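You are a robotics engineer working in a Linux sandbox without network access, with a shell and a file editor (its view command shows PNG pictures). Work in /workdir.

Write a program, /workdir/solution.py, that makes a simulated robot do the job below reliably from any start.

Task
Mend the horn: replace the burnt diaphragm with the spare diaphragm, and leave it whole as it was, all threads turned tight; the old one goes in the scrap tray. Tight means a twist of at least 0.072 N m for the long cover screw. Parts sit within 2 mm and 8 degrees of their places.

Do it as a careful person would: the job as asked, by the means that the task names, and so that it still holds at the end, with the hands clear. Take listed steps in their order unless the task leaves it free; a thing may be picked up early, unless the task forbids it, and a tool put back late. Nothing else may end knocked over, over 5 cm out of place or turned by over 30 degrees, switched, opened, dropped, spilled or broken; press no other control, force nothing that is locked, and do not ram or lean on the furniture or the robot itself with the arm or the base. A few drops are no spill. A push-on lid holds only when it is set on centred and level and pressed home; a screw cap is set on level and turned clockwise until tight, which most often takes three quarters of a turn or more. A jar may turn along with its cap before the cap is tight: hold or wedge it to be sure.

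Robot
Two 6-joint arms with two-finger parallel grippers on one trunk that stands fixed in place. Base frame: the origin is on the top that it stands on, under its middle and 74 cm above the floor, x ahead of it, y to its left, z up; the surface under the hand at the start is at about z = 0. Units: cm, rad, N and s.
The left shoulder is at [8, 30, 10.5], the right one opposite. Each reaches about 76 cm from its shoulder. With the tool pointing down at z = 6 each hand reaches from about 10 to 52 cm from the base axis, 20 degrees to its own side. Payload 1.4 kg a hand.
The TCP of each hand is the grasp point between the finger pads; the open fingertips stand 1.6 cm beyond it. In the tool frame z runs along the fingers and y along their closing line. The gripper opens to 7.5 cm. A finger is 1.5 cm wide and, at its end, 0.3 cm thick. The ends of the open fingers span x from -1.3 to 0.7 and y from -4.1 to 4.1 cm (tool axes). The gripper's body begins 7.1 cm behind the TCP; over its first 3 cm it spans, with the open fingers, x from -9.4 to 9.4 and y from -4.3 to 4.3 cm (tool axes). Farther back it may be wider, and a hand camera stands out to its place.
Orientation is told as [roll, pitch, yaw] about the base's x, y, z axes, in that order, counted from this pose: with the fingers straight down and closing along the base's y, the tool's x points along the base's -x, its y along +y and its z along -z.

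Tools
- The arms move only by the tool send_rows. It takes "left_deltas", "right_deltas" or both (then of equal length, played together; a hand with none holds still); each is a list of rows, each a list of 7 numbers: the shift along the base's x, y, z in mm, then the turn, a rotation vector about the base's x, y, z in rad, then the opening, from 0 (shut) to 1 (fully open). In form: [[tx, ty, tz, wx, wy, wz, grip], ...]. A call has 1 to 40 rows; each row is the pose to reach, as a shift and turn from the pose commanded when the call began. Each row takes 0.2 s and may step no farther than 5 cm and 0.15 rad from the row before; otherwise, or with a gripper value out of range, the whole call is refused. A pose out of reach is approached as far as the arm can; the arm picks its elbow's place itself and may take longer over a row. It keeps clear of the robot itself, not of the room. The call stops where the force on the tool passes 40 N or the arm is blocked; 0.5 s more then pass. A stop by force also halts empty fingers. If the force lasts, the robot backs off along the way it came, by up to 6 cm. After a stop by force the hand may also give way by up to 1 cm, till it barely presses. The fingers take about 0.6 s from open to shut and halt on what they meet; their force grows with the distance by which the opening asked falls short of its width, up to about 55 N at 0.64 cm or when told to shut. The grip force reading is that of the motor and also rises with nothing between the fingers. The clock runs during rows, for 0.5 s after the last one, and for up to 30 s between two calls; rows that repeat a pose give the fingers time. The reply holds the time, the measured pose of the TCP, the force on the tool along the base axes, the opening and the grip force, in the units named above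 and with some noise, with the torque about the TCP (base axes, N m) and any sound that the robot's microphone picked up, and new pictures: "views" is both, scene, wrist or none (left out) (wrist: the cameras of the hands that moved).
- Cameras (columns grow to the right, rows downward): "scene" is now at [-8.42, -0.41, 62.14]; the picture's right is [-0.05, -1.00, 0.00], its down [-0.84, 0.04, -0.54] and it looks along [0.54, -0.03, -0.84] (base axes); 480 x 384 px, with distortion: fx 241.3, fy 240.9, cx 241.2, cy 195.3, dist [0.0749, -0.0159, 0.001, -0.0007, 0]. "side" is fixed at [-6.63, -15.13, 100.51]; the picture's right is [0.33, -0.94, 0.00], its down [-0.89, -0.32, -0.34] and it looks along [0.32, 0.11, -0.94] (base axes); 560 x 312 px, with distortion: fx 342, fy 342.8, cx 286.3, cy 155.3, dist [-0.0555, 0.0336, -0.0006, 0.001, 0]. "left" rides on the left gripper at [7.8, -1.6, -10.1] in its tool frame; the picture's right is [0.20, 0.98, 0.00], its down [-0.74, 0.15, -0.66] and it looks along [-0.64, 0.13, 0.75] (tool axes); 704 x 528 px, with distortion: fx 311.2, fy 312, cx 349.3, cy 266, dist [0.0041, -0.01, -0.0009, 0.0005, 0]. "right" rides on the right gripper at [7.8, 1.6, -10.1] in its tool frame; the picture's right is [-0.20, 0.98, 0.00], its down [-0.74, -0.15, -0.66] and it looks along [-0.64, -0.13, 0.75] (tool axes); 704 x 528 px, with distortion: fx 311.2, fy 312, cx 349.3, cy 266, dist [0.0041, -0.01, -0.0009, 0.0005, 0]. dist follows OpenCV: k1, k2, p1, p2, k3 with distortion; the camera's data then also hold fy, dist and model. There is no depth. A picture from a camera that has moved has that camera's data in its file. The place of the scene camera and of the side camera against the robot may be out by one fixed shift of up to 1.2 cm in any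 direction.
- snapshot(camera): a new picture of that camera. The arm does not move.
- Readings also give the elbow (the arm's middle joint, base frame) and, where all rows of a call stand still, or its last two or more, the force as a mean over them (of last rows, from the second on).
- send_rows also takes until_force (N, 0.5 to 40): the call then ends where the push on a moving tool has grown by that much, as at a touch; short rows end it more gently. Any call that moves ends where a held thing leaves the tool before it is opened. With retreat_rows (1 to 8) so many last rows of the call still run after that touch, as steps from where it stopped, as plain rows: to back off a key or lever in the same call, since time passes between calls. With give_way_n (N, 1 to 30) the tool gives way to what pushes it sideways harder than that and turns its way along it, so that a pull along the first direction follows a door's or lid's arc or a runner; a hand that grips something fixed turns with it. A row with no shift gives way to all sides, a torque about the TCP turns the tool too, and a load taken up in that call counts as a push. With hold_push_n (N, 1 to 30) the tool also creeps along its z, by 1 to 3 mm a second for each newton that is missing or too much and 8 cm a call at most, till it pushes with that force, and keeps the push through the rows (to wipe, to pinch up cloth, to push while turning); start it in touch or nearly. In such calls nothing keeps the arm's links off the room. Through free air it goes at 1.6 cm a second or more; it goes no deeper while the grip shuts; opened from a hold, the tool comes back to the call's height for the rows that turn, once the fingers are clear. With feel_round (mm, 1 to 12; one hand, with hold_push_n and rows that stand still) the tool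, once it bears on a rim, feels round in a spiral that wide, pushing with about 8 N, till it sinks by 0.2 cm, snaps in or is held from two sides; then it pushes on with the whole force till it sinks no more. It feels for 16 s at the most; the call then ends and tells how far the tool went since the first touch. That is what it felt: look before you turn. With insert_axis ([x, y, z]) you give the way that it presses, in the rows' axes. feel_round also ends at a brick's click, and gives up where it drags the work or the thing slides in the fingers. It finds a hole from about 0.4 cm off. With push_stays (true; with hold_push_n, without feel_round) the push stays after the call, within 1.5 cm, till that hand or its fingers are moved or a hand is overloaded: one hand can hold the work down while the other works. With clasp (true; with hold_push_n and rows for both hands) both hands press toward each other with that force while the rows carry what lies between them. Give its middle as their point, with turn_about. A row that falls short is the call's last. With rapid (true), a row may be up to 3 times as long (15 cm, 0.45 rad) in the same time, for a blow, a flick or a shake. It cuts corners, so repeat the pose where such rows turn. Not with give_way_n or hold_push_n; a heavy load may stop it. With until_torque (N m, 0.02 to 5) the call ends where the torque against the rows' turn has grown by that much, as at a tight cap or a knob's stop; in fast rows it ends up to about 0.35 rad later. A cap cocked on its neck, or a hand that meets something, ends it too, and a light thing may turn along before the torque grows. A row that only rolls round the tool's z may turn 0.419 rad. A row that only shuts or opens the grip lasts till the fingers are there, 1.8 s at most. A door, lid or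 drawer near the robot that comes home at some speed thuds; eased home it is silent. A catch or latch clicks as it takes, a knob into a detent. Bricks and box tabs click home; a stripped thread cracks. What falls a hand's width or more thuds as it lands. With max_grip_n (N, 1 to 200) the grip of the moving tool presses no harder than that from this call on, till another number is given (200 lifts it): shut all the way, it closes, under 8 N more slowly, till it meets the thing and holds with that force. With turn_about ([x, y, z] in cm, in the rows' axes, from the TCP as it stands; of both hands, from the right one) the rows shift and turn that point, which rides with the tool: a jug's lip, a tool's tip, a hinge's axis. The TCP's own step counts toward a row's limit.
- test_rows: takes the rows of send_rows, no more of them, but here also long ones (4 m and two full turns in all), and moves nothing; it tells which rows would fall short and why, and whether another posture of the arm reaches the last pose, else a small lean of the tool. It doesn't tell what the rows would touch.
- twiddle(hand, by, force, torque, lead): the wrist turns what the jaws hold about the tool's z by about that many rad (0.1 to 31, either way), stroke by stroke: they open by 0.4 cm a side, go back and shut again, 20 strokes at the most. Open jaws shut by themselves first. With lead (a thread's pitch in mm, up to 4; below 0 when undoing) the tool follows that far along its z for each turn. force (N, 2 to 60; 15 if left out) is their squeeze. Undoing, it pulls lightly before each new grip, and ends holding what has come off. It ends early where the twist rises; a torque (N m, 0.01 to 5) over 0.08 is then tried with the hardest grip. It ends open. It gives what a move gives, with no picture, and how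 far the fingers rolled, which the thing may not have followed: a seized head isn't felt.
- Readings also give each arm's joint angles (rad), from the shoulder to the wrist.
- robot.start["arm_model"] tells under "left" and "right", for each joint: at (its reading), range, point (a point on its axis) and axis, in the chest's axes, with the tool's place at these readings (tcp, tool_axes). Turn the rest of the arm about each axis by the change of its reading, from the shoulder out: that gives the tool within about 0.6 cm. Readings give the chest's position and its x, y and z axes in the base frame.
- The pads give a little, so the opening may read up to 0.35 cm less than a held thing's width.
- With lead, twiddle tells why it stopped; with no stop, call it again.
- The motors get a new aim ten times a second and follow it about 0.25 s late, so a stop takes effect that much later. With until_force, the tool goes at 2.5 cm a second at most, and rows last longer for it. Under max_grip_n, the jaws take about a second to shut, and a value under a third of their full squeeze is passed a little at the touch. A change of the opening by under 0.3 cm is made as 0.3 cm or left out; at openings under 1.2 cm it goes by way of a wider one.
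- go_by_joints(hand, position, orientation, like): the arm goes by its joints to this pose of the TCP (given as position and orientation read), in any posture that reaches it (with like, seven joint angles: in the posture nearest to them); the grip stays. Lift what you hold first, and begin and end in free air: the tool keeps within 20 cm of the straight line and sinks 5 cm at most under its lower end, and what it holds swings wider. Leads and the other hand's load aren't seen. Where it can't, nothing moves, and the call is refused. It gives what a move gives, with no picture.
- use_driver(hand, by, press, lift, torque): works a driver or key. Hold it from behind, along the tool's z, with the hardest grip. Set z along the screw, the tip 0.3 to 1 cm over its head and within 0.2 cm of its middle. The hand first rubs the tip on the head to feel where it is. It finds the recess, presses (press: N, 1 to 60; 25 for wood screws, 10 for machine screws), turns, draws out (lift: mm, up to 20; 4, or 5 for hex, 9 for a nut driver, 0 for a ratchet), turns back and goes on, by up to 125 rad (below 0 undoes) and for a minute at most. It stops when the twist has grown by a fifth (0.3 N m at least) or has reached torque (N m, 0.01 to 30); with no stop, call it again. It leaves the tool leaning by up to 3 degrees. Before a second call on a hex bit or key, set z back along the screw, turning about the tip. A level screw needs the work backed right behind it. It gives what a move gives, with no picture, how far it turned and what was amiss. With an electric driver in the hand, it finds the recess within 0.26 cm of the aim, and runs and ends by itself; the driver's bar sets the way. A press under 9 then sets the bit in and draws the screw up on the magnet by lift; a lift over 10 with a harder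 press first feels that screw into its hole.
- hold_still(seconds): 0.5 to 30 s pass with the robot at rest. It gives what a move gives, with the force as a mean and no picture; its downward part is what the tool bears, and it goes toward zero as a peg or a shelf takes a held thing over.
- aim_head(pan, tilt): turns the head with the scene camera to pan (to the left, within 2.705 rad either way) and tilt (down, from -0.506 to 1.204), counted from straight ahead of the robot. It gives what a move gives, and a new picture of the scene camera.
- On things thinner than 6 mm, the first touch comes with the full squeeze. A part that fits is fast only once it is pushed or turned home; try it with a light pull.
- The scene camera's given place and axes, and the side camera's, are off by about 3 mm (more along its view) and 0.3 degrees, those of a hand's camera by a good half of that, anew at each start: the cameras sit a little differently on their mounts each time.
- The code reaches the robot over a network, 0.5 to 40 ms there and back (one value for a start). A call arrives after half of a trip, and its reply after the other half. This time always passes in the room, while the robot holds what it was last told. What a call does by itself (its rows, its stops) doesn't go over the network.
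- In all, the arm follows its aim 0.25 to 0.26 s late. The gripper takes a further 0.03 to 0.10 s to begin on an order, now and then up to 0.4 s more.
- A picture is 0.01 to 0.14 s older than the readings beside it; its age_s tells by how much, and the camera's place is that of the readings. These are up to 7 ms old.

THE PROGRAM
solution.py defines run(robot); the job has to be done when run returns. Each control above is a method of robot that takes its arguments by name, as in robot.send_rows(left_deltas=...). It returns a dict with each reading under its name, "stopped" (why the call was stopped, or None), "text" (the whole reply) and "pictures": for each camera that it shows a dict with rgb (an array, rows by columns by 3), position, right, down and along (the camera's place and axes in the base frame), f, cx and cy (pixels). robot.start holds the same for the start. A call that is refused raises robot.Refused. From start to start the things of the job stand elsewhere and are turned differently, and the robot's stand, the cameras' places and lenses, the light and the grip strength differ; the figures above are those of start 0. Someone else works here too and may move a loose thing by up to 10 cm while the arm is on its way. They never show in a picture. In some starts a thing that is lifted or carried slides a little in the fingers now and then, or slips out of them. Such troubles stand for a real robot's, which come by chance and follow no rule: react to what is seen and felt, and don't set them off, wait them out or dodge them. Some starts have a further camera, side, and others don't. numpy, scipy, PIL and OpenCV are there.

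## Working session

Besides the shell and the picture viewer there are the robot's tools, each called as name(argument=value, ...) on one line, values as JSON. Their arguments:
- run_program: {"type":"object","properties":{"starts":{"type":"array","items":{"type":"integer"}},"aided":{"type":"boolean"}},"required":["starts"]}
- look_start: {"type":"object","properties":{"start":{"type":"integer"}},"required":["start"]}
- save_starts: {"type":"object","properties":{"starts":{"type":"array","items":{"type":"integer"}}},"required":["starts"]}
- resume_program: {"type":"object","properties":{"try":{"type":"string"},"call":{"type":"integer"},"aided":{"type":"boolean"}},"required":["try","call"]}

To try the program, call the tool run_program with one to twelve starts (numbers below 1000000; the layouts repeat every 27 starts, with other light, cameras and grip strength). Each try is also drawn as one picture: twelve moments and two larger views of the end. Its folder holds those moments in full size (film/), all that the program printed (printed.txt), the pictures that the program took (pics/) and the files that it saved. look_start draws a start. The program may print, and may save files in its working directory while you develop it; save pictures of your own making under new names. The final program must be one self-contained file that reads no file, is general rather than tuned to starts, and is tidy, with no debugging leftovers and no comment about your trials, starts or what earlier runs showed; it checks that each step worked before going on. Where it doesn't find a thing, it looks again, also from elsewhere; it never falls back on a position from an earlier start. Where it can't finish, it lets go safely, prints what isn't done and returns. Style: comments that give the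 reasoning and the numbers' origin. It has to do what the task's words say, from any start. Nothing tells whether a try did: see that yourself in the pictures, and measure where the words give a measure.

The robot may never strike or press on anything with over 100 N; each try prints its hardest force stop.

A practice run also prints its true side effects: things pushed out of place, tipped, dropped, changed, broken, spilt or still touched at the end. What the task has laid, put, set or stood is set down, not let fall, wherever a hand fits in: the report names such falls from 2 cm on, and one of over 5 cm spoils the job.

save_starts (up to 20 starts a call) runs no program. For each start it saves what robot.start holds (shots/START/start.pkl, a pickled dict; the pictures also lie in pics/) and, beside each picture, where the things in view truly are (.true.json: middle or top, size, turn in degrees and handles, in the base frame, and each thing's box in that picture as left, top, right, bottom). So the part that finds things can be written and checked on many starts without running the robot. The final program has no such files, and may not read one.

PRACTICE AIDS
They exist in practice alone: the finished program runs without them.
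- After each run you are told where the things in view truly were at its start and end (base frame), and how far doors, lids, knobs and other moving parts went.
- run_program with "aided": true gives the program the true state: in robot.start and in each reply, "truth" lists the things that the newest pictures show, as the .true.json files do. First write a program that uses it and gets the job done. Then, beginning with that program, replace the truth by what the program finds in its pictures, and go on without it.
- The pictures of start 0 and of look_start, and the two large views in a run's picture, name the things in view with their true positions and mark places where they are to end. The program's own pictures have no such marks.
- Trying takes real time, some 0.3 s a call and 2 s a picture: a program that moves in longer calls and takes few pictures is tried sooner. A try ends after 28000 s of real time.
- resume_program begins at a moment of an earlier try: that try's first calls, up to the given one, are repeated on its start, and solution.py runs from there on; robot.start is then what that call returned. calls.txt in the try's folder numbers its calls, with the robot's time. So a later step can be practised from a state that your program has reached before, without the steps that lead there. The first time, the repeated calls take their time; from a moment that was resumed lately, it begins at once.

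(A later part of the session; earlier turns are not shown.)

```bash
cd /workdir && cat src/e_bench.py; cat src/d_models.py
```

```text
# ---------------------------------------------------------------- finding things and moving among them

FLAT = np.array([0, 0, .02, .003, .003, 0])     # how well a thing on the table keeps to its plane
ASLANT = np.array([0, 0, .5, .12, .12, 0])      # the same for a part that may lie on something or lean on it
NUDGE = np.array([.8, .8, 0, 0, 0, .1])         # how far a touch may push a thing along the table
SLIP = np.repeat([.4, .1], 3)                   # how far a thing may shift on what it stands on
SLIDE = np.array([.12, .02, .12, .01, .03, .01])    # the same in the fingers, where it mostly swings about the pinch
LEAFLET_FACE = np.array([-.85, 0, .53])         # the leaflet leans back by a little over 30 degrees
PILE = 1.1                                      # about the height of a ring or diaphragm for a part to lie on
WALL = 4.5                                      # from the table's left end to the wall beside it


def perched(pose):
    """Whether a part in this pose lies on something or leans on it."""
    return pose[2, 3] > PILE / 2 or pose[2, 2] < np.cos(.2)


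class Bench:
    """The arms and the things on the table."""

    def __init__(self, robot):
        self.robot, self.belief = robot, Belief()
        self.arms = self.left, self.right = [Arm(robot, self.belief, side) for side in ('left', 'right')]
        self.left.other, self.right.other = self.right, self.left
        self.things = {name: Thing(self.belief, name, solids) for name, solids in MODELS.items()}
        self.horn, self.cover, self.ring, self.burnt, self.spare, self.driver, self.block, self.tray, self.pad = \
            list(self.things.values())[:9]
        self.diaphragms = self.burnt, self.spare
        self.false_leads, self.left_end = [], np.inf
        self.fallen = set()     # the parts that have fallen and have not been picked up since

    def back(self, *but):
        """How far ahead the table is free: the leaflet stands behind the horn and its parts, a finger's breadth off."""
        return max((thing.pose[0, 3] + (11 if thing is self.horn else 5.5) for thing in self.known(*but)
                    if thing is self.horn or thing.name in PARTS), default=70)

    def known(self, *but):
        return [thing for thing in self.things.values() if thing.found and thing not in but]

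    def gaps(self, points, *but):
        """The distances from these points to each solid of the known things."""
        return [solid.distance(local) for thing in self.known(*but)
                for local in [apply(inv(thing.pose), points)] for solid in thing.solids]

    def making_way(self, arm):
        """The other arm, unless it holds something: plans need not mind where it is now."""
        return [] if arm.other.held else [arm.other]

    def picture(self, arm):
        view, other = arm.view(), arm.other
        hide_spheres(view, other.spheres(other.q, other.hand(load=False), True))
        return view

    def overview(self):
        """The head camera's picture of the whole table, with the arms swung out of its way."""
        for arm in self.arms:
            self.travel(arm, arm.folded(-.8 * arm.mirror))
        view = View(self.robot.aim_head(pan=-.15, tilt=.95)['pictures']['scene'])
        for arm in self.arms:
            hide_spheres(view, arm.spheres(arm.q, arm.hand(load=False), True))
        return view

    def mistaken(self, view, thing, T):
        """Whether what fits the outline of a fallen part at T is another part."""
        return thing in self.fallen - {self.cover} and likeness(view, T) is not thing.solids

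    def fit(self, view, arm, thing, again=False):
        """Refine a thing's pose by a picture from that hand; False if it isn't seen."""
        camera = inv(arm.pose @ arm.mount)
        guess, others = camera @ thing.pose, [(t.solids, camera @ t.pose) for t in self.known(thing)]
        G = thing.slopes() - carried(arm.pose, thing.pose) @ arm.slopes()
        # The models and the camera's mount are good to about 0.2 mm and 0.1 degree.
        doubt = G @ self.belief.cov @ G.T + np.diag(np.repeat([.02, .002], 3) ** 2)
        fit, upset = Fit(view, thing.solids, guess, doubt, others), (0, np.zeros(6))
        keyed = thing in (self.cover, *self.diaphragms)
        turn = tab_turn(view, thing.solids, fit.pose, others) if keyed and not again else 0
        if turn:
            unturned, thing.local = thing.local, thing.local @ turned(turn + gap(guess, fit.pose)[5])
            thing.loosen([0, 0, 0, 0, 0, .04])
            if self.fit(view, arm, thing, again=True):
                return True
            thing.local = unturned
        # Where that fits poorly, a joint may have jumped across its backlash, as it does when its load
        # changes sides; or the thing may have been nudged or have slid in the fingers.
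        unsure = [a for a in self.arms if a not in view.gauged and abs(G[:, a.place]).max() > 1e-6]
        joints = np.hstack([np.zeros((6, 0)), *(G[:, a.place][:, :6] for a in unsure)])
        jump = 2 * Arm.BACKLASH
        doubt = doubt + jump ** 2 * joints @ joints.T
        held = thing.holder in self.arms
        for move in [np.zeros(6)] * bool(unsure) + [4 * SLIDE if held else SLIP if thing.holder else NUDGE]:
            if fit.share < .85:
                wider = Fit(view, thing.solids, guess, doubt + thing.scatter(move, held), others)
                if wider.sound() and wider.count > 1.2 * fit.count + 3:
                    fit, upset = wider, (jump, move)
        if not fit.sound() or self.mistaken(view, thing, fit.pose):
            return False
        view.gauged += unsure
        for jumper in unsure:
            jumper.loosen(upset[0])
        thing.loosen(upset[1], held)
        self.belief.update(G, fit.prior, gap(guess, fit.pose), fit.doubt)
        thing.last_seen = thing.pose
        return True

    def see(self, arm, *things):
        """Take a picture with that hand and refine these things by it; gives those that were seen."""
        view = self.picture(arm)
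        return [thing for thing in things if self.fit(view, arm, thing)]

    def see_turn(self, arm, thing, pivot, limit):
        """Look for a thing that may have turned, by up to limit degrees, about an upright through its point pivot."""
        view = self.picture(arm)
        camera, doubt = inv(view.pose), thing.scatter([.4, .4, .2, .01, .01, .06])
        riders = [t for t in self.known() if t.holder is thing]
        others = [(t.solids, camera @ t.pose) for t in self.known(thing, *riders)]

        def tried(move):
            T = camera @ thing.pose @ move
            return Fit(view, thing.solids, T, doubt, others + [(t.solids, T @ t.local) for t in riders])

        still = tried(np.eye(4))
        if still.share < .85:
            fits = [tried(shift(*pivot) @ turned(turn) @ inv(shift(*pivot)))
                    for turn in np.radians(range(-limit, limit, 10))]
            best = max(fits, key=lambda fit: fit.share * fit.sound())
            if best.share > max(still.share, .7):
                thing.correct(gap(camera @ thing.pose, best.pose) * [1, 1, 0, 0, 0, 1])
                thing.loosen([.3, .3, 0, 0, 0, .03])
        return self.fit(view, arm, thing)

    def leads(self, view, label, thing):
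        """The poses from which a fit of a thing is worth trying."""
        if thing in self.diaphragms:
            leads = [lead @ turned(turn) for lead in dark_rings(view, [2.3], thing is self.spare)[:5]
                     for turn in (0, -.3, .3)]
        elif thing is self.ring:
            # It mirrors the table, but the shadow along it makes a dark ring.
            leads = [upright(lead[:3, 3], yaw_of(thing.last_seen)) for lead in dark_rings(view, [1.9, 2.4, 2.9])
                     if np.linalg.norm((lead - thing.last_seen)[:2, 3]) < 25]
        elif thing is self.horn and self.cover.holder is not thing:
            # With no colour to go by, the 10 cm round its last place are combed.
            leads = [upright([*thing.last_seen[:2, 3] + step, 0], yaw_of(thing.last_seen))
                     for step in itertools.product((0, -4, 4, -8, 8, -12, 12), repeat=2)]
        else:
            colour, spot, areas, turns = SIGNS[thing.name]
            yaw = yaw_of(thing.pose) if thing is self.cover else 0
            leads = [upright(place, yaw + np.radians(turn)) @ shift(*-np.array(spot))
                     for place in patches(view, label, colour, spot[2], areas) for turn in turns]
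        if thing in self.fallen:
            leads.append(upright([*thing.pose[:2, 3], 0], yaw_of(thing.pose)))
            leads += [pose for lead in leads for pose in self.perches(thing, lead)]
        return [lead for lead in leads if self.may_stand(thing, lead)]

    def perches(self, part, lead):
        """The poses over a lead in which a part would lie on something low, or lean on something."""
        place, radius = lead[:3, 3], part.solids[0].radius
        if abs(np.min(self.gaps([place + PILE * UP], part))) < .7:
            # The lead's turn may be that of a diaphragm beneath.
            for turn in np.arange(0, 6, .9) if part in self.diaphragms else [0]:
                yield shift(z=PILE) @ lead @ turned(turn)
        for tilt, way in itertools.product((.2, .35, .55, .8), np.c_[circle(1, 12), np.zeros(12)]):
            lean, middle = rot(tilt * np.cross(way, UP)), place + radius * np.sin(tilt) * UP
            if abs(np.min(self.gaps(middle + np.outer([0, .5, 1], radius * lean @ way), part))) < .7:
                yield frame(lean @ lead[:3, :3], middle)

    def may_stand(self, thing, pose):
        """Whether a place is in reach, not taken by something else and not yet looked at in vain."""
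        place = pose[:3, 3]
        if thing in self.fallen and place[0] > self.back(thing) + 1 and place[1] < self.horn.pose[1, 3] + 30:
            # That would be one of the leaflet's pictures of it.
            return False
        return (min(arm.range_of(pose) for arm in self.arms) < 56
                and all(solid.distance(place[None])[0] > 1 for solid in FIXTURES)
                and all(np.linalg.norm(place - lead) > 3 for t, lead in self.false_leads if t is thing)
                and all(solid.distance(apply(inv(t.pose), [place + .6 * UP]))[0] > .3
                        for t in self.known(thing, self.pad, self.tray) if t.holder is None for solid in t.solids))

    def search(self, view, thing):
        """Look all over a picture for a thing that stands on the table; False if it isn't there."""
        label, camera = labels(view), inv(view.pose)
        riders = [t for t in self.things.values() if t.holder is thing]
        others = [(t.solids, camera @ t.pose) for t in self.known(thing, *riders)]
        small = thing in (self.ring, *self.diaphragms)
        rest = ASLANT if small or thing is self.cover else FLAT
        doubt = np.diag(np.array([1.5, 1.5, .6, .03, .03, .3]) ** 2 + rest ** 2)
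        best, pose = .35, None
        for lead in self.leads(view, label, thing):
            T = camera @ lead
            if best > .65 and lead[2, 3] > PILE / 3:
                # The perches come last, and one good fit makes the rest of them needless.
                break
            if small and T[2, 3] > 50:
                # From this far its edges blur together, so the lead is taken on trust if it is in sight.
                if pose is None and cast(others, apply(T, [UP]))[0][0] > 1:
                    pose = lead
                continue
            fit = Fit(view, thing.solids, T, doubt, others + [(t.solids, T @ t.local) for t in riders])
            if fit.share > best and fit.count > 15 and not self.mistaken(view, thing, fit.pose):
                scene = [(thing.solids, fit.pose), *((t.solids, fit.pose @ t.local) for t in riders)]
                rating = fit.share * agreement(view, label, scene)
                if thing in self.fallen:
                    # Of its many leads, some that are mostly hidden or lie among other edges would fit by chance.
                    rating *= min(1, fit.count / 70) * (.8 if perched(view.pose @ fit.pose) else 1)
                if rating > best:
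                    best, pose = rating, view.pose @ fit.pose
        if pose is None:
            return False
        if thing not in self.fallen or not perched(pose):
            pose = upright([*pose[:2, 3], 0], yaw_of(pose))
        # The head camera's place may be out by 1.2 cm, and a hand's as much before its first look.
        thing.put(pose, rest + [1.2, 1.2, 0, 0, 0, .1])
        return True

    def hunt(self, thing):
        """Find a thing with the head camera or else with the hands', which also see behind the horn."""
        if self.search(self.overview(), thing):
            return
        for swing, arm in itertools.product((1., .4, -.3), self.arms):
            if not arm.held:
                self.travel(arm, arm.folded(swing * arm.mirror) + [0, .14, .05, 0, 0, 0])
                view = self.picture(arm)
                if thing is not self.horn and self.horn.found:
                    self.fit(view, arm, self.horn)
                    view.pose = arm.pose @ arm.mount
                if self.search(view, thing):
                    return
        raise GiveUp(f'the {thing.name} is nowhere to be seen')

    def viewpoints(self, arm, thing):
        """Readings from which that hand's camera has a clear sight of a thing, the nearest first."""
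        middle = apply(thing.pose, (thing.corners.min(0) + thing.corners.max(0)) / 2)
        others = [(t.solids, t.pose) for t in self.known(thing, arm.held) if t.holder is not thing]
        others.append(([Drum('black', 8, (0, 17), arm.points[0, :2])], np.eye(4)))     # the arm's own shoulder
        # A load hides the middle of the picture, so a hand that holds something looks past it.
        aside = 8 if arm.held else 0
        stances = (.3, 2, 11), (.3, 4, 16), (.6, 9, 16), (.6, 13, 22), (.6, 14, 26), (.1, -1, 9)
        half_hidden = []
        for (tilt, back, height), swing in itertools.product(stances, (0, .6, -.6, 1.2, -1.2)):
            pose = upright([*middle[:2], 0], arm.bearing(middle) + swing) @ hand_pose([-back, aside, height], 0, tilt)
            q, eye = arm.reach(pose), (pose @ arm.mount)[:3, 3]
            if q is not None and self.room(arm, [q], ignore=self.making_way(arm))[0] > 3:
                rays = middle + [[2, 0, 0], [-2, 0, 0], [0, 2, 0], [0, -2, 0]] - eye
                clear = cast([(solids, shift(*-eye) @ T) for solids, T in others], rays)[0] > .95
                if clear.all():
                    yield q
                elif clear.sum() > 1 and thing in self.fallen:
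                    half_hidden.append(q)
        yield from half_hidden

    def inspect(self, thing, *arms):
        """Look at a standing thing with the first of arms that can, and find it again if it isn't there."""
        self.false_leads = []
        for _ in range(6):
            for arm, q in itertools.islice(((arm, q) for arm in arms for q in self.viewpoints(arm, thing)), 2):
                self.stand_back(arm.other)
                self.travel(arm, q)
                view, before = self.picture(arm), thing.pose
                # A diaphragm's outline fits at any turn, and half a fallen part's at any lean: both are sought anew.
                if thing not in (*self.diaphragms, *self.fallen) and self.fit(view, arm, thing):
                    return
                if self.search(view, thing) and self.fit(view, arm, thing):
                    if np.linalg.norm(gap(before, thing.pose)[:2]) < 4:
                        return
                    break
            else:
                self.false_leads.append((thing, thing.pose[:3, 3]))
                self.hunt(thing)
        raise GiveUp(f'the {thing.name} can not be seen well')

    def room(self, arm, readings, hand=None, ignore=()):
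        """At each of these readings, the least distance from the arm and its load to anything else."""
        hand, other = arm.hand() if hand is None else hand, arm.other
        spheres = np.array([arm.spheres(q, hand) for q in readings])
        points = spheres[..., :3].reshape(-1, 3)
        gaps = [points[:, 2], self.left_end + WALL - points[:, 1], (points - [self.back(), 0, 0]) @ LEAFLET_FACE]
        gaps += [solid.distance(points) for solid in FIXTURES]
        if other not in ignore:
            # The robot itself keeps its arms about 2 cm farther apart than they need.
            far = other.spheres(other.q, other.hand(), True)
            gaps.append((cdist(points, far[:, :3]) - far[:, 3]).min(1) - 2)
        gaps += self.gaps(points, arm.held, other.held, *ignore)
        return (np.min(gaps, 0).reshape(len(readings), -1) - spheres[..., 3]).min(1)

    def way(self, arm, stop):
        """A short way to the readings stop that keeps 2 cm from everything, or less only near its ends."""
        ends = arm.q, stop
        rooms = self.room(arm, ends)

        def free(a, b):
            readings = np.linspace(a, b, int(abs(b - a).max() / .05) + 2)
            near = np.min([room + 8 * abs(readings - end).max(1) for room, end in zip(rooms, ends)], 0)
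            return (self.room(arm, readings) > np.minimum(near, 2.2) - .2).all()

        def turnings(q, draws):
            lifted = [q - SHOULDER * lift for lift in (0, .12, .25, .4)]
            drawn_in = [q + share * (arm.folded(q[0] * arm.mirror) - q) for share in (.5, 1)]
            drawn = lifted[2] + np.random.default_rng(0).normal(0, [.2, .2, .2, .3, .2, .7], (draws, 6))
            options = np.clip([*lifted, *drawn_in, *drawn], arm.limits[:, 0] + .04, arm.limits[:, 1] - .04)
            return [q, *(option for option in options[1:] if free(q, option))]

        def length(way):
            return np.linalg.norm(np.diff(way, axis=0) * [1, 1, 1, .5, .5, .3], axis=1).sum()

        if free(*ends):
            return [stop]
        for draws in (0, 40):
            ways = [np.array([arm.q, a, b, stop]) for a, b in itertools.product(*(turnings(q, draws) for q in ends))]
            for way in sorted(ways, key=length):
                if free(way[1], way[2]):
                    return [b for a, b in zip(way, way[1:]) if (a != b).any()]
        raise GiveUp(f'there is no free way for the {arm.side} arm')

    def travel(self, arm, goal):
        """Move to a pose or to joint readings, round whatever is in the way."""
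        stop = goal if goal.shape == (6,) else arm.reach(goal)
        if stop is None:
            raise GiveUp(f'the {arm.side} hand can not reach {goal[:3, 3].round(1)}')
        for _ in range(3):
            if abs(stop - arm.q).max() < .025:
                return
            if arm.glide(self.way(arm, stop)):
                # In free air no joint trails by twice its play, unless the robot's aim has shifted.
                arm.trim += arm.lead() - np.clip(arm.lead(), -2 * arm.PLAY, 2 * arm.PLAY)
                return
            if not arm.reply['stopped']:
                # The robot's guard against meeting itself cut the move short: up and outward leads away from that.
                with contextlib.suppress(GiveUp):
                    arm.go(shift(*rot(arm.bearing(arm.pose[:3, 3]) * UP) @ [2, 0, 2]) @ arm.pose)
        raise GiveUp(f'the {arm.side} arm is held up on its way')

    def stand_back(self, arm):
        """Take an empty hand out of the other's way."""
        if not arm.held:
            self.travel(arm, arm.folded(-.3 * arm.mirror))

    def survey(self):
        """Fold the arms away and find what is on the table."""
        for arm in self.arms:
            # Nothing is known yet, so each arm rises in its own plane with its fingers drawn in.
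            arm.grip(1.5)
            arm.glide([arm.q - .45 * SHOULDER, arm.folded(0)])
            arm.grip(7.5)
        self.cover.put(shift(z=PLATE), [.04, .04, .02, .003, .003, .01], self.horn)
        self.driver.put(shift(*STAND), [.15, .15, .03, .02, .02, .1], self.block)
        view = self.overview()
        self.left_end = table_end(view)
        for name in ('horn', 'tool block', 'scrap tray', 'screw block', 'pad', 'bottle', 'spare diaphragm'):
            self.search(view, self.things[name])
        for thing in (self.horn, self.block, self.tray, self.spare):
            if not thing.found:
                self.hunt(thing)
        # The horn is large and plain to see, so it is the best thing to gauge each arm's errors by.
        for arm in self.arms:
            self.inspect(self.horn, arm)


# ---------------------------------------------------------------- models
# Sizes were measured from pictures taken all round each thing.

# The horn: origin on the table under its axis, x toward the far screw, red dot toward -y.
PLATE = 7.8
BOLTS = [4.1 * np.array([np.cos(a), np.sin(a)]) for a in np.radians([0, 120, -120])]
HORN = [Box('black', 6, 8, (0, .4), trim=1, step=.5),
        Drum('black', 4.8, (0, 1.6), edges=''), Drum('black', 3., (0, 4.8), edges=''),
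        Drum('steel', 5., (4.8, 5.4)), Drum('black', 5.2, (5.4, 7)), Drum('steel', 5., (7, PLATE)),
        Drum('steel', 3.45, (PLATE, PLATE + .35), bore=2.94, edges=''),
        Drum('red', .36, (PLATE, PLATE + .01), (0, -4.46), edges='t', step=.15),
        Drum('black', 1.76, (PLATE, PLATE + .01), edges='t'),
        *[Drum('black', .23, (PLATE, PLATE + .01), at, edges='t') for at in BOLTS]]

# The horn's parts, each with its origin in the middle of its underside.
LUG = 2.49
SHELL = [Drum('blue', 3.955, (0, 2.41)), Drum('blue', 1.945, (2.2, 3.75), edges='s'),
         Drum('blue', 1.795, (3, 4), edges='t'), *[Drum('blue', .725, (0, LUG), at) for at in BOLTS]]
COVER = [*SHELL, *[Drum('chrome', .45, (LUG, 3.3), at, edges='') for at in BOLTS]]
SCREW_HEAD = [Drum('bright', .45, (0, .3), step=.05), Drum('bright', .36, (.3, .4), edges='t', step=.05)]
RING = [Drum('bright', 2.8, (-.03, .87), bore=2.08, edges='tbsij', step=.2)]
FRAME = [Drum('black', 2.8, (.03, 1.17), bore=1.83, step=.2), Drum('black', 2., (1, 1.33), bore=1.83, edges='i'),
         Box('red', .43, (-3.5, -2.6), (.03, .84), step=.12), Box('bright', .43, (2.6, 3.5), (.03, .84), step=.12)]
SPARE = [*FRAME, Drum('gold', 1.63, (0, 1.04), edges='')]
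BURNT = [*FRAME, Drum('black', 1.83, (0, 1.04), edges='')]

# The driver: origin at its tip, z up the shaft, the way bar's green end toward +y.
BAR = 10.25
DRIVER = [Box('green', 2.09, 2.09, (11.22, 22), fillet=.6), Box('black', 2.11, 1.3, (12.66, 19.09), step=.2),
          Drum('black', 1.43, (9.6, 11.22), edges='s', step=.15), Drum('black', 1., (8.6, 9.6), edges=''),
          Box('green', .4, (0, 3), (BAR - .5, BAR + .5), step=0), Box('red', .4, (-3, 0), (BAR - .5, BAR + .5), step=0),
          Rod(.3, (2.3, 8.6)), Rod(.27, (.5, 2.3))]

# The other things, each with its origin on the table under its middle. The tool block lies along x
# and has the plain screwdriver in its far hole; STAND is the place of the driver's tip in it.
STAND = np.array([-4.15, 0, .6])
BLOCK = [Box('wood', 9.5, 3.5, (0, 7), step=.5), Drum('chrome', .3, (7, 10), (4.15, 0), edges=''),
         Drum('yellow', 1.5, (10, 19.6), (4.15, 0), edges='')]
TRAY = [Box('red', 6.2, 6.2, (0, .4), step=0),
        *[Box('red', x, y, (0, 3), trim=.5, step=.5) for wall in ((-6.5, -6.2), (6.2, 6.5))
          for x, y in ((wall, 6.5), (6.5, wall))]]
SCREW_BLOCK = [Box('wood', 2, 4.8, (0, 2.6))]
PAD = [Box('pink', 4, 4, (0, .8))]
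BOTTLE = [Drum('bright', 1.7, (0, 6), edges='s'), Drum('blue', .95, (6.4, 8.2))]

MODELS = {'horn': HORN, 'cover': COVER, 'ring': RING, 'burnt diaphragm': BURNT, 'spare diaphragm': SPARE,
          'driver': DRIVER, 'tool block': BLOCK, 'scrap tray': TRAY, 'pad': PAD,
          'screw block': SCREW_BLOCK, 'bottle': BOTTLE}

# How a thing is picked out where its place isn't known: the colour of a patch on it, the patch's
# middle in the thing's axes, its area in cm2, and the turns in degrees from which a fit is tried.
SIGNS = {
    'horn': ('blue', (0, 0, 10), (20, 110), (-30, 0, 30)),
    'tool block': ('wood', (0, 0, 5), (50, 400), (-60, -40, -20, 0, 20, 40, 60)),
    'scrap tray': ('red', (0, 0, 1.5), (50, 260), (-30, 0, 30)),
    'screw block': ('wood', (0, 0, 1.5), (20, 80), (-60, -30, 0, 30, 60, 90)),
    'pad': ('pink', (0, 0, .6), (20, 90), (-30, 0, 30)),
    'bottle': ('blue', (0, 0, 7.5), (1.5, 9), (0,)),
    'cover': ('blue', (0, 0, 2), (20, 110), (-40, 0, 40))}

# The robot's own fixed parts: the post of the head with its flange, and the foot of each arm with
# the space over its mounting plate that the robot keeps the hands out of (mapped with test_rows).
FIXTURES = [Drum('black', 3.5, (0, 70)), Drum('black', 6, (0, 2)),
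            *[Drum('black', 5.5, (0, 15), (6, y)) for y in (30, -30)],
            *[Box('black', (1, 9.5), (y - 9.7, y + 9.7), (0, 4.8)) for y in (30, -30)]]
```

```bash
cd /workdir && cat dev/lg.sh; cat dev/stub_095.py | head -60; ls runs/095_start351; grep -n "STEP\|step" runs/095_start351/log.txt | head -30
```

```text
# usage: lg.sh RUN [from-step] [to-step]  brief log
f=/workdir/runs/$1/log.txt; [ -f $f ] || f=/workdir/runs/$1/printed.txt
sed -n "/=== STEP ${2:-0} /,/=== STEP ${3:-99} /p" $f | cut -c1-${W:-170}
import sys; sys.path.insert(0,'/workdir/dev')
import exp_slip
PLANS=[[(5,0.),(6,0.),(7,1.),(8,1.)],
       [(5,.05),(6,.05),(7,.95),(8,.95)],
       [(5,.1),(6,.12),(7,.9),(8,.9)],
       [(5,.15),(7,.85)],
       [(5,.3),(8,.7)],
       [(5,.45),(6,.6),(8,.4)],
       [(5,.6),(7,.5),(8,.2)],
       [(5,.8),(6,.8),(7,.2)],
       [(6,.3),(8,.8),(9,1.)],
       [(4,0.),(5,.02),(8,.98)],
       [(4,.8),(7,.7),(8,.6)],
       [(5,.7),(6,.2),(9,.1)]]
def run(robot):
    exp_slip.run(robot,PLANS)
calls.txt
film
film.png
fits
log.txt
pics
printed.txt
s0.pkl
s1.pkl
s2.pkl
s3.pkl
s4.pkl
s5.pkl
s6.pkl
sends.jsonl
solution.py
1:=== STEP 0 find the things call 0 t 0.0 real 0
15: .  12 l horn 0.99/192 step [ 3.2 -6.6  6.1 -2.5  0.7  2.8] sd [23.5 23.6 19.2  3.1  2.9  6.4] ERR [-2.3  2.  -0.5] mm yaw 2 tilt 0
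17: .  15 r horn 0.99/134 step [ 7.8 12.8  2.9  2.6 -1.8 -3. ] sd [21.1 19.1 12.8  2.8  3.2  3.5] ERR [-7.7 -1.4 -0.5] mm yaw 0 tilt 0
18:=== STEP 1 lay the spare diaphragm ready call 15 t 47.0 real 39
22: .  17 r spare diaphragm 0.73/130 step [-0.   0.   1.6 -0.2  0.2 -0. ] sd [13.4 12.8  7.   6.9  6.9  5.9] ERR [-10.4   3.4   0.9] mm yaw -1 tilt 0
23:=== STEP 2 take the driver call 17 t 51.5 real 45
25: .  19 r tool block 0.95/38 step [-11.6  -2.7   0.5  -0.1  -0.1   1. ] sd [12.8 14.2  3.5  0.5  0.6  5.9] ERR [-10.4  -5.    0. ] mm yaw 0 tilt 0
26:.  21 r tool block 0.97/39 step [-0.2 -2.2  1.2 -0.4  0.  -0.4] sd [4.5 3.7 4.6 0.9 0.8 0.5] ERR [-11.3  -4.    0. ] mm yaw -0 tilt 0
27:.  22 r driver 0.94/178 step [ 0.6 -0.7 -0.3 -1.3  0.7  0.4] sd [2.4 1.7 0.6 1.3 1.2 5.7] ERR [-9.3 -5.1 -0. ] mm tilt [0.3 0.2]
28:.  24 r tool block 0.93/39 step [-0.1  2.5  0.   0.3  0.1  0.2] sd [1.4 1.  0.5 0.5 0.3 0.2] ERR [-11.5  -0.5   0. ] mm yaw 0 tilt 0
29:.  24 r driver 0.94/173 step [-0.3  0.3 -0.5 -0.1  0.1 -0.1] sd [1.1 0.5 0.4 0.2 0.4 0.5] ERR [-9.2 -1.6 -0.2] mm tilt [0.5 0.7]
30:.  26 r tool block 0.92/35 step [ 0.3  0.2  0.5 -0.  -0.1 -0.1] sd [1.6 1.  1.  0.5 0.3 0.2] ERR [-10.8   0.8   0. ] mm yaw 1 tilt 0
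31:.  26 r driver 0.92/170 step [-0.2 -0.1 -0.1 -0.   0.  -0.1] sd [1.  0.4 0.4 0.2 0.4 0.4] ERR [-9.2 -1.1 -0.2] mm tilt [0.5 0.7]
32:.  28 r tool block 0.97/29 step [-0.2 -1.5  0.1 -0.1  0.  -0.2] sd [1.6 0.9 1.  0.4 0.3 0.2] ERR [-11.1  -1.    0. ] mm yaw -0 tilt 0
33:.  28 r driver 0.98/176 step [-0.8 -0.1  0.1  0.  -0.1 -0.1] sd [1.  0.4 0.4 0.2 0.3 0.3] ERR [-8.8 -3.2 -0.2] mm tilt [0.4 0.6]
36:.  32 r driver 0.93/110 step [ 0.3 -1.1  0.6 -0.3 -0.3  0.1] sd [1.2 1.1 0.6 1.1 1.2 1.7] ERR [-8.8 -2.8  0.3] mm tilt [0.2 0.9]
37:.  32 r tool block 0.97/28 step [ 0.  -0.8  0.3 -0.1 -0.  -0.1] sd [1.2 0.7 0.3 0.4 0.3 0.2] ERR [-10.5  -0.7   0. ] mm yaw -0 tilt 0
38:.  37 r driver 0.97/104 step [ 0.4 -0.2  0.1 -0.1 -0.1 -0.1] sd [0.9 0.3 0.3 0.2 0.4 0.5] ERR [-6.2  0.4  1.6] mm tilt [0.  0.8]
39:=== STEP 3 undo the cover screws call 37 t 84.6 real 86
41: .  39 l horn 0.99/191 step [-0.4 -0.1 -0.1  0.   0.1  0. ] sd [3.1 2.8 2.9 0.4 0.3 0.5] ERR [-7.9 -0.9 -0.5] mm yaw -1 tilt 0
44:  .  42 r driver 0.97/104 step [ 0.8 -0.1  0.1 -0.  -0.3 -0.1] sd [2.6 0.6 1.1 0.2 0.9 0.4] ERR [-4.5  0.1  2. ] mm tilt [-0.6 -0.2]
45:  .  44 l horn 0.99/216 step [ 0.7  0.3  1.5 -0.2 -0.   0.1] sd [3.3 3.3 3.6 0.6 0.5 0.6] ERR [-7.8 -1.2 -0.5] mm yaw -1 tilt 0
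46:  .  44 l driver 1.00/77 step [-2.6 -0.8 -2.1 -0.   0.5 -0. ] sd [2.8 2.7 3.6 0.4 0.8 0.6] ERR [-6.3 -1.7 -0.1] mm tilt [-0.2  0. ]
47:  .  47 l horn 0.97/206 step [ 1.7  1.8 -1.6  0.2  0.   0.4] sd [3.5 3.1 2.9 0.6 0.6 0.6] ERR [-8.  -1.  -0.5] mm yaw -1 tilt 0
48:  .  47 l driver 0.84/80 step [-0.9  1.8  0.2 -0.1 -0.1  0.2] sd [1.  1.7 0.9 0.4 0.3 0.5] ERR [-8.1 -0.7 -0.7] mm tilt [-0.  0.]
50:  .  55 l horn 0.99/206 step [ 0.  -0.1 -0.1 -0.   0.1  0. ] sd [0.3 0.5 0.3 0.2 0.2 0.2] ERR [-8.1 -1.1 -0.5] mm yaw -1 tilt 0
51:  .  55 l driver 0.81/78 step [-0.1  0.   0.1  0.  -0.1 -0. ] sd [0.5 0.7 0.4 0.3 0.2 0.4] ERR [-8.4 -1.5 -0.8] mm tilt [ 0.2 -0. ]
56:  .  60 l horn 0.99/206 step [ 0.  -0.  -0.1 -0.   0.   0. ] sd [0.3 0.4 0.3 0.2 0.1 0.2] ERR [-8.1 -1.2 -0.5] mm yaw -1 tilt 0
57:  .  60 l driver 0.80/84 step [-0.5 -0.2 -0.8 -0.   0.1 -0. ] sd [1.7 0.9 2.2 0.3 0.4 0.4] ERR [-7.9 -0.3 -0.7] mm tilt [ 0.1 -0.3]
69:   .  70 l horn 0.99/206 step [-0.  -0.  -0.1 -0.   0.   0. ] sd [0.2 0.3 0.3 0.2 0.1 0.2] ERR [-8.1 -1.3 -0.5] mm yaw -1 tilt 0
```

```bash
cd /workdir && W=190 bash dev/lg.sh 095_start351 5 7 | head -120; cat runs/095_start351/printed.txt | tail
```

```text
=== STEP 5 take out the ring call 210 t 320.6 real 587
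> park_part(ring) #210 t321
 = waiting_place(ring, [5]) (left h-0.90 t0.60,[25.03 -7.43  0.  ]) 
 > pick(ring, left h-0.90 t0.60) #210 t321
  = left.grip(7.50) None at [36.45 -9.43 16.18] w 7.49 F [-0.7, 0.2, -1.1] calls 1
  .  213 l horn 0.89/81 step [ 1.5 -1.7  2.8 -0.4 -0.2 -0.3] sd [8.4 8.4 2.6 0.3 0.3 5.7] ERR [-8.3 -2.  -0.5] mm yaw -1 tilt 0
  .M 213 l ring 0.57/109 step [ 0.5 -1.9  0.6 -1.4 -2.2 -0. ] sd [1.1 1.1 0.4 0.2 0.2 1.7] ERR [-1.6 -5.7 -1.9] mm yaw 7 tilt 7
  .  215 l horn 0.97/131 step [ 0.4 -0.2 -0.   0.  -0.  -0. ] sd [0.5 0.6 0.6 0.2 0.2 0.2] ERR [-8.  -2.1 -0.5] mm yaw -1 tilt 0
  .  215 l ring 0.40/86 step [ 0.3  0.   0.7 -0.2 -0.2 -2.3] sd [0.6 0.5 0.6 0.4 0.3 6. ] ERR [-1.5 -5.7 -1.5] mm yaw 5 tilt 7
  .  217 l horn 0.97/172 step [ 0.9  0.7 -0.3  0.   0.1  0.2] sd [0.4 0.4 0.5 0.2 0.1 0.2] ERR [-7.9 -2.  -0.5] mm yaw -1 tilt 0
  .M 217 l ring 0.60/104 step [-2.9 -0.7 -2.3 -0.2 -1.1  0. ] sd [0.5 0.4 0.4 0.3 0.2 5.5] ERR [-4.4 -6.2 -3.8] mm yaw 5 tilt 7
  = left.settle([36.29 -9.8  10.92], (0.15,0.15,0.10), 0.03) True at [36.32 -9.83 10.88] w 7.49 F [0.8, -0.5, 1.0] calls 1
  = left.grip(0) None at [36.32 -9.77 10.87] w 5.54 F [-0.3, 1.9, 0.6] calls 3
  = left.dip(3) -0.30 at [36.17 -9.71 14.14] w 5.54 F [3.7, -4.2, 0.5] calls 3
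  .  225 l ring 0.70/126 step [-0.2  1.9  4.3 -0.9 -2.   1.8] sd [1.4 1.5 1.4 1.8 1.6 8.1] ERR [-7.  -3.   0.2] mm yaw 12 tilt 10
  .  225 l horn 0.96/119 step [-0.8 -0.9  0.5 -0.  -0.  -0.1] sd [0.4 0.5 0.7 0.2 0.1 0.2] ERR [-7.9 -1.9 -0.5] mm yaw -1 tilt 0
 < pick True
 > set_down(left, [25.03 -7.43  0.  ]) #226 t345
  .  228 l ring 0.73/130 step [-0.2  0.1  0.7 -1.1 -0.7 -1.1] sd [0.9 1.1 1.3 1.4 1.2 7.8] ERR [-8.7 -2.5  0.6] mm yaw 10 tilt 7
  = left.dip(-1.63) 1.02 at [25.09 -7.74  2.72] w 5.54 F [-1.8, 4.3, 6.9] calls 2
  = left.dip(3.50) 0.04 at [25.41 -8.33  6.31] w 5.54 F [2.0, -2.1, -1.4] calls 3
 < set_down False
 = waiting_place(ring, (left h-0.90 t0.60)) (left h-0.90 t0.60,[28.8  42.47  0.  ]) 
 > set_down(left, [28.8  42.47  0.  ]) #234 t359
  .  236 l ring 0.83/150 step [-0.4  0.4  0.6 -0.5  0.1 -0.2] sd [0.8 1.  1.2 1.4 1.2 7.6] ERR [-4.5  4.3 -0.9] mm yaw 11 tilt 12
  = left.dip(-1.43) 0.59 at [29.31 42.81  2.4 ] w 5.55 F [-6.8, -1.8, 12.2] calls 2
  = left.grip(5.65) None at [29.4  42.86  2.51] w 5.54 F [-0.9, 0.4, 0.0] calls 1
  = left.grip(7.50) None at [29.37 42.84  2.5 ] w 7.50 F [-0.7, 0.4, -1.8] calls 1
  = left.dip(3.50) -0.02 at [30.24 43.28  6.1 ] w 7.50 F [1.1, 0.7, -0.4] calls 3
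  .  245 l ring 0.75/170 step [ 0.9 -0.5 11.7 -1.5 -1.2  0.1] sd [4.8 4.8 2.4 0.4 0.4 1.8] ERR [-12.8   1.4 -13.4] mm yaw 10 tilt 2
  = left.grip(7.50) None at [29.63 42.92  4.92] w 7.50 F [-0.9, -0.6, -0.4] calls 1
 < set_down True
< park_part True
=== STEP 6 lay the burnt diaphragm in the scrap tray call 246 t 382.3 real 701
> scrap(burnt diaphragm) #246 t382
 > inspect(scrap tray, left) #246 t382
  .w 248 l scrap tray 1.00/72 step [-20.9   3.7 -13.4   1.    2.4  -2.2] sd [12.3 12.4  1.8  0.3  0.4  5.7] ERR [-5.3  1.7 -0.1] mm yaw -1 tilt 0
 > pick(burnt diaphragm, left h-0.90 t0.60) #248 t388
  = left.grip(7.50) None at [36.41 -9.48 15.16] w 7.50 F [2.1, -0.8, 0.9] calls 1
  .  251 l horn 0.98/133 step [ 2.1 -3.4  6.8 -0.8 -0.6 -0. ] sd [4.  3.5 1.7 0.3 0.3 0.6] ERR [-8.3 -1.2 -0.4] mm yaw -1 tilt 0
  .M 251 l burnt diaphragm 0.68/45 step [-3.3  3.5 -6.6 -0.2  0.4  0. ] sd [1.1 1.1 0.4 0.2 0.2 1.7] 
  .  253 l horn 0.99/199 step [-0.   0.4 -0.5  0.1  0.1  0.1] sd [0.5 0.5 0.6 0.2 0.2 0.2] ERR [-8.3 -1.2 -0.4] mm yaw -1 tilt 0
  .  253 l burnt diaphragm 0.70/45 step [ 0.3 -0.  -1.   0.3  0.3  0.5] sd [0.7 0.6 0.5 0.6 0.9 1.6] 
  .  255 l horn 0.99/191 step [ 0.2  0.4  0.3  0.1 -0.   0.2] sd [0.3 0.4 0.5 0.2 0.2 0.2] ERR [-8.3 -1.2 -0.4] mm yaw -1 tilt 0
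  .  255 l burnt diaphragm 0.81/48 step [ 0.1  0.1 -0.7  0.1 -0.2 -0.1] sd [0.5 0.5 0.4 0.4 0.6 1.1] 
  = left.settle([36.32 -9.25  9.42], (0.15,0.15,0.10), 0.03) False at [36.38 -9.27  9.62] w 7.50 F [-1.0, 0.3, 7.7] calls 10
   !! STOPPED 266 send_rows stopped in row 3 (left hand): the held thing left the tool; the commanded pose is now the measured one
   ## 266 stopped in row 3 (left hand): the held thing left the tool; the commanded pose is now the measured one
  = left.grip(0) None at [36.5  -9.28 10.04] w 0.00 F [-1.0, 0.4, -0.9] calls 4
  = left.grip(7.50) None at [36.47 -9.29 10.05] w 7.50 F [-0.2, 0.1, -0.5] calls 1
  = left.dip(3) -0.15 at [36.42 -9.23 13.07] w 7.50 F [3.0, -3.3, 1.9] calls 3
  = left.grip(7.50) None at [36.4  -9.21 12.86] w 7.50 F [0.5, -1.0, 0.2] calls 1
 < pick False
< scrap False
 > inspect(horn, left) #274 t423
  .  276 l horn 1.00/245 step [-0.2  0.8 -0.9  0.2  0.   0.1] sd [0.8 0.9 1.6 0.2 0.2 0.2] ERR [-8.3 -1.2 -0.4] mm yaw -1 tilt 0
 TURN again
 .  277 l burnt diaphragm 0.84/46 step [0.  0.1 0.2 0.1 0.1 1.1] sd [0.5 0.4 0.4 0.3 0.4 2.5] 
= in_horn(burnt diaphragm) False 
> recover(burnt diaphragm) #277 t427
  > inspect(horn, left) #277 t427
   .  278 l horn 1.00/231 step [-0.  0. -0.  0. -0.  0.] sd [0.3 0.3 0.3 0.1 0.1 0.1] ERR [-8.3 -1.1 -0.4] mm yaw -1 tilt 0
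  X  279 l burnt diaphragm 0.73/53 step [-6.9  2.7 -5.2  1.   2.5  7.3] sd [ 7.   7.   5.   6.8  6.8 11.4] 
 = in_horn(burnt diaphragm) False 
  > inspect(horn, left) #279 t429
   .  280 l horn 1.00/235 step [-0.  0.  0.  0. -0.  0.] sd [0.3 0.3 0.3 0.1 0.1 0.1] ERR [-8.3 -1.2 -0.4] mm yaw -1 tilt 0
  TURN again
  X  281 l burnt diaphragm 0.14/11 step [ 0.7 -0.8 -0.7  5.1  0.5 -2.1] sd [ 7.   7.   5.   6.8  6.8 11.6] 
  X  281 l burnt diaphragm 0.68/44 step [-5.4  2.2 -5.1  0.4  2.   1.4] sd [ 7.4  7.5  6.1  6.8  6.9 11.4] 
 = in_horn(burnt diaphragm) False 
  > inspect(horn, left) #281 t432
   .  282 l horn 1.00/236 step [-0.  0.  0.  0. -0.  0.] sd [0.2 0.2 0.2 0.1 0.1 0.1] ERR [-8.3 -1.2 -0.4] mm yaw -1 tilt 0
  X  283 l burnt diaphragm 0.72/52 step [-3.3  1.2 -4.9  1.1  2.5  7. ] sd [ 7.   7.   5.   6.8  6.8 11.4] 
 = in_horn(burnt diaphragm) False 
> inspect(burnt diaphragm, left) #283 t434
 = search(view, burnt diaphragm) False 
 = search(view, burnt diaphragm) False 
 > hunt(burnt diaphragm) #286 t460
  > overview() #286 t460
  = search(view, burnt diaphragm) True [ 17.85 -11.95   1.46] yaw -99 ERR [-129.7 -545.5   13.5] mm yaw -173 tilt 0
 = search(view, burnt diaphragm) False 
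 = search(view, burnt diaphragm) False 
 > hunt(burnt diaphragm) #294 t520
  > overview() #294 t520
  = search(view, burnt diaphragm) True [ 34.3  -14.75   1.1 ] yaw -170 ERR [  39.  -573.5   11. ] mm yaw 116 tilt 0
 = search(view, burnt diaphragm) False 
 = search(view, burnt diaphragm) False 
 > hunt(burnt diaphragm) #302 t606
  > overview() #302 t606
  = search(view, burnt diaphragm) True [29.4 42.3  1.1] yaw 80 ERR [-10.  -3.  11.] mm yaw 6 tilt 0
 = search(view, burnt diaphragm) False 
 = search(view, burnt diaphragm) False 
 > hunt(burnt diaphragm) #309 t675
  > overview() #309 t675
  = search(view, burnt diaphragm) False 
  .  313 l horn 0.98/218 step [-1.6 -1.2 -4.6  0.3  0.3 -0.1] sd [7.  6.3 7.5 0.7 0.6 1. ] ERR [-8.  -1.5 -0.4] mm yaw -1 tilt 0
  = search(view, burnt diaphragm) False 
  .  315 l horn 0.97/246 step [ 0.5  2.8 -3.3  0.3 -0.1  0.1] sd [2.2 1.6 1.1 0.2 0.2 0.3] 
  = search(view, burnt diaphragm) False 
  X  317 l horn 0.00/0 step [0. 0. 0. 0. 0. 0.] sd [1.9 1.5 0.9 0.2 0.2 0.3] 
  = search(view, burnt diaphragm) False 
> inspect(tool block, right) #317 t715
 .  320 r tool block 0.92/59 step [-2.6 -2.7 -2.2 -0.2  0.6  0.2] sd [3.2 3.8 3.  0.4 0.6 0.7] ERR [-12.7  -2.8   0. ] mm yaw -0 tilt 0
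.  321 r driver 0.98/115 step [ 1.   0.4 -0.1  0.2 -0.4 -0.1] sd [2.6 0.6 1.1 0.2 0.9 0.3] ERR [-10.3  -0.7  -0.6] mm tilt [-0.1  0.6]
.  323 r driver 0.97/103 step [ 0.6  0.   0.1  0.  -0.3 -0. ] sd [2.7 0.6 1.1 0.2 0.9 0.3] ERR [-8.1 -1.1  2.6] mm tilt [-0.2  0.9]
= right.settle([ 42.83 -43.39  23.57], (0.10,0.10,0.25), 0.03, [13.19 -0.04  8.82]) True at [ 43.23 -43.55  23.59] w 4.18 F [2.4, -1.1, -0.9] calls 3
= right.dip(-2.14, [13.19 -0.04  8.82]) 0.06 at [ 43.93 -43.76  21.44] w 4.18 F [-0.9, 0.6, -3.8] calls 3
= right.dip(-0.34, [13.19 -0.04  8.82]) 0.01 at [ 43.22 -43.47  16.67] w 4.18 F [-1.1, 0.0, -2.8] calls 2
= right.grip(7.50) None at [ 43.26 -43.48  16.79] w 7.47 F [-0.3, -0.2, -0.8] calls 1
> inspect(burnt diaphragm, left, right) #336 t747
 = search(view, burnt diaphragm) False 
 = search(view, burnt diaphragm) True [29.71 42.95  0.  ] yaw 72 ERR [-6.9  3.5  0. ] mm yaw -2 tilt 0
 .  341 l burnt diaphragm 0.62/77 step [ 0.1 -0.   1.9 -3.8 -1.3 -0.1] sd [12.1 12.2  5.2  6.8  6.8  5.7] ERR [-7.5  3.6  1.7] mm yaw -2 tilt 0
> scrap(burnt diaphragm) #341 t776
 > inspect(scrap tray, left) #341 t776
  .  343 l scrap tray 0.69/69 step [-0.5 -2.1  0.4 -0.2  0.1 -0. ] sd [2.3 2.6 1.9 0.3 0.4 0.5] ERR [-5.5  0.8 -0.2] mm yaw -1 tilt 0
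 > pick(burnt diaphragm, left h-1.05 t0.30) #343 t801
  = left.grip(7.50) None at [29.82 43.52  7.69] w 7.50 F [0.9, 0.6, -0.5] calls 1
  .  346 l burnt diaphragm 0.49/55 step [ 0.7 -2.   1.2  0.8 -0.2  0.9] sd [1.7 1.6 1.5 1.3 1.  1. ] ERR [-7.3  4.1  1.8] mm yaw -1 tilt 0
  .  348 l burnt diaphragm 0.46/53 step [-0.   0.1  0.3 -0.  -0.2  0.2] sd [0.5 0.6 0.7 0.5 0.8 0.5] ERR [-7.3  4.1  1.9] mm yaw -1 tilt 0
[plan] 10 [(4, 0.8), (7, 0.7), (8, 0.6)]
[end] -0.4
[drop] cover [36.78 -9.83 16.49]
[fell] {'centre': [38.2, -10.1, 9.8], 'yaw': -91.0, 'tilt': 0}
the cover slipped out of the left hand; looking for it
FAILED lay the burnt diaphragm in the scrap tray GiveUp('the burnt diaphragm can not be seen well')
['main_', '<lambda>', 'handle', 'persist', 'inspect']
X 7 M 3 pick False 2 seat False 0 sink 3 run_driver 3 hunt 9
```

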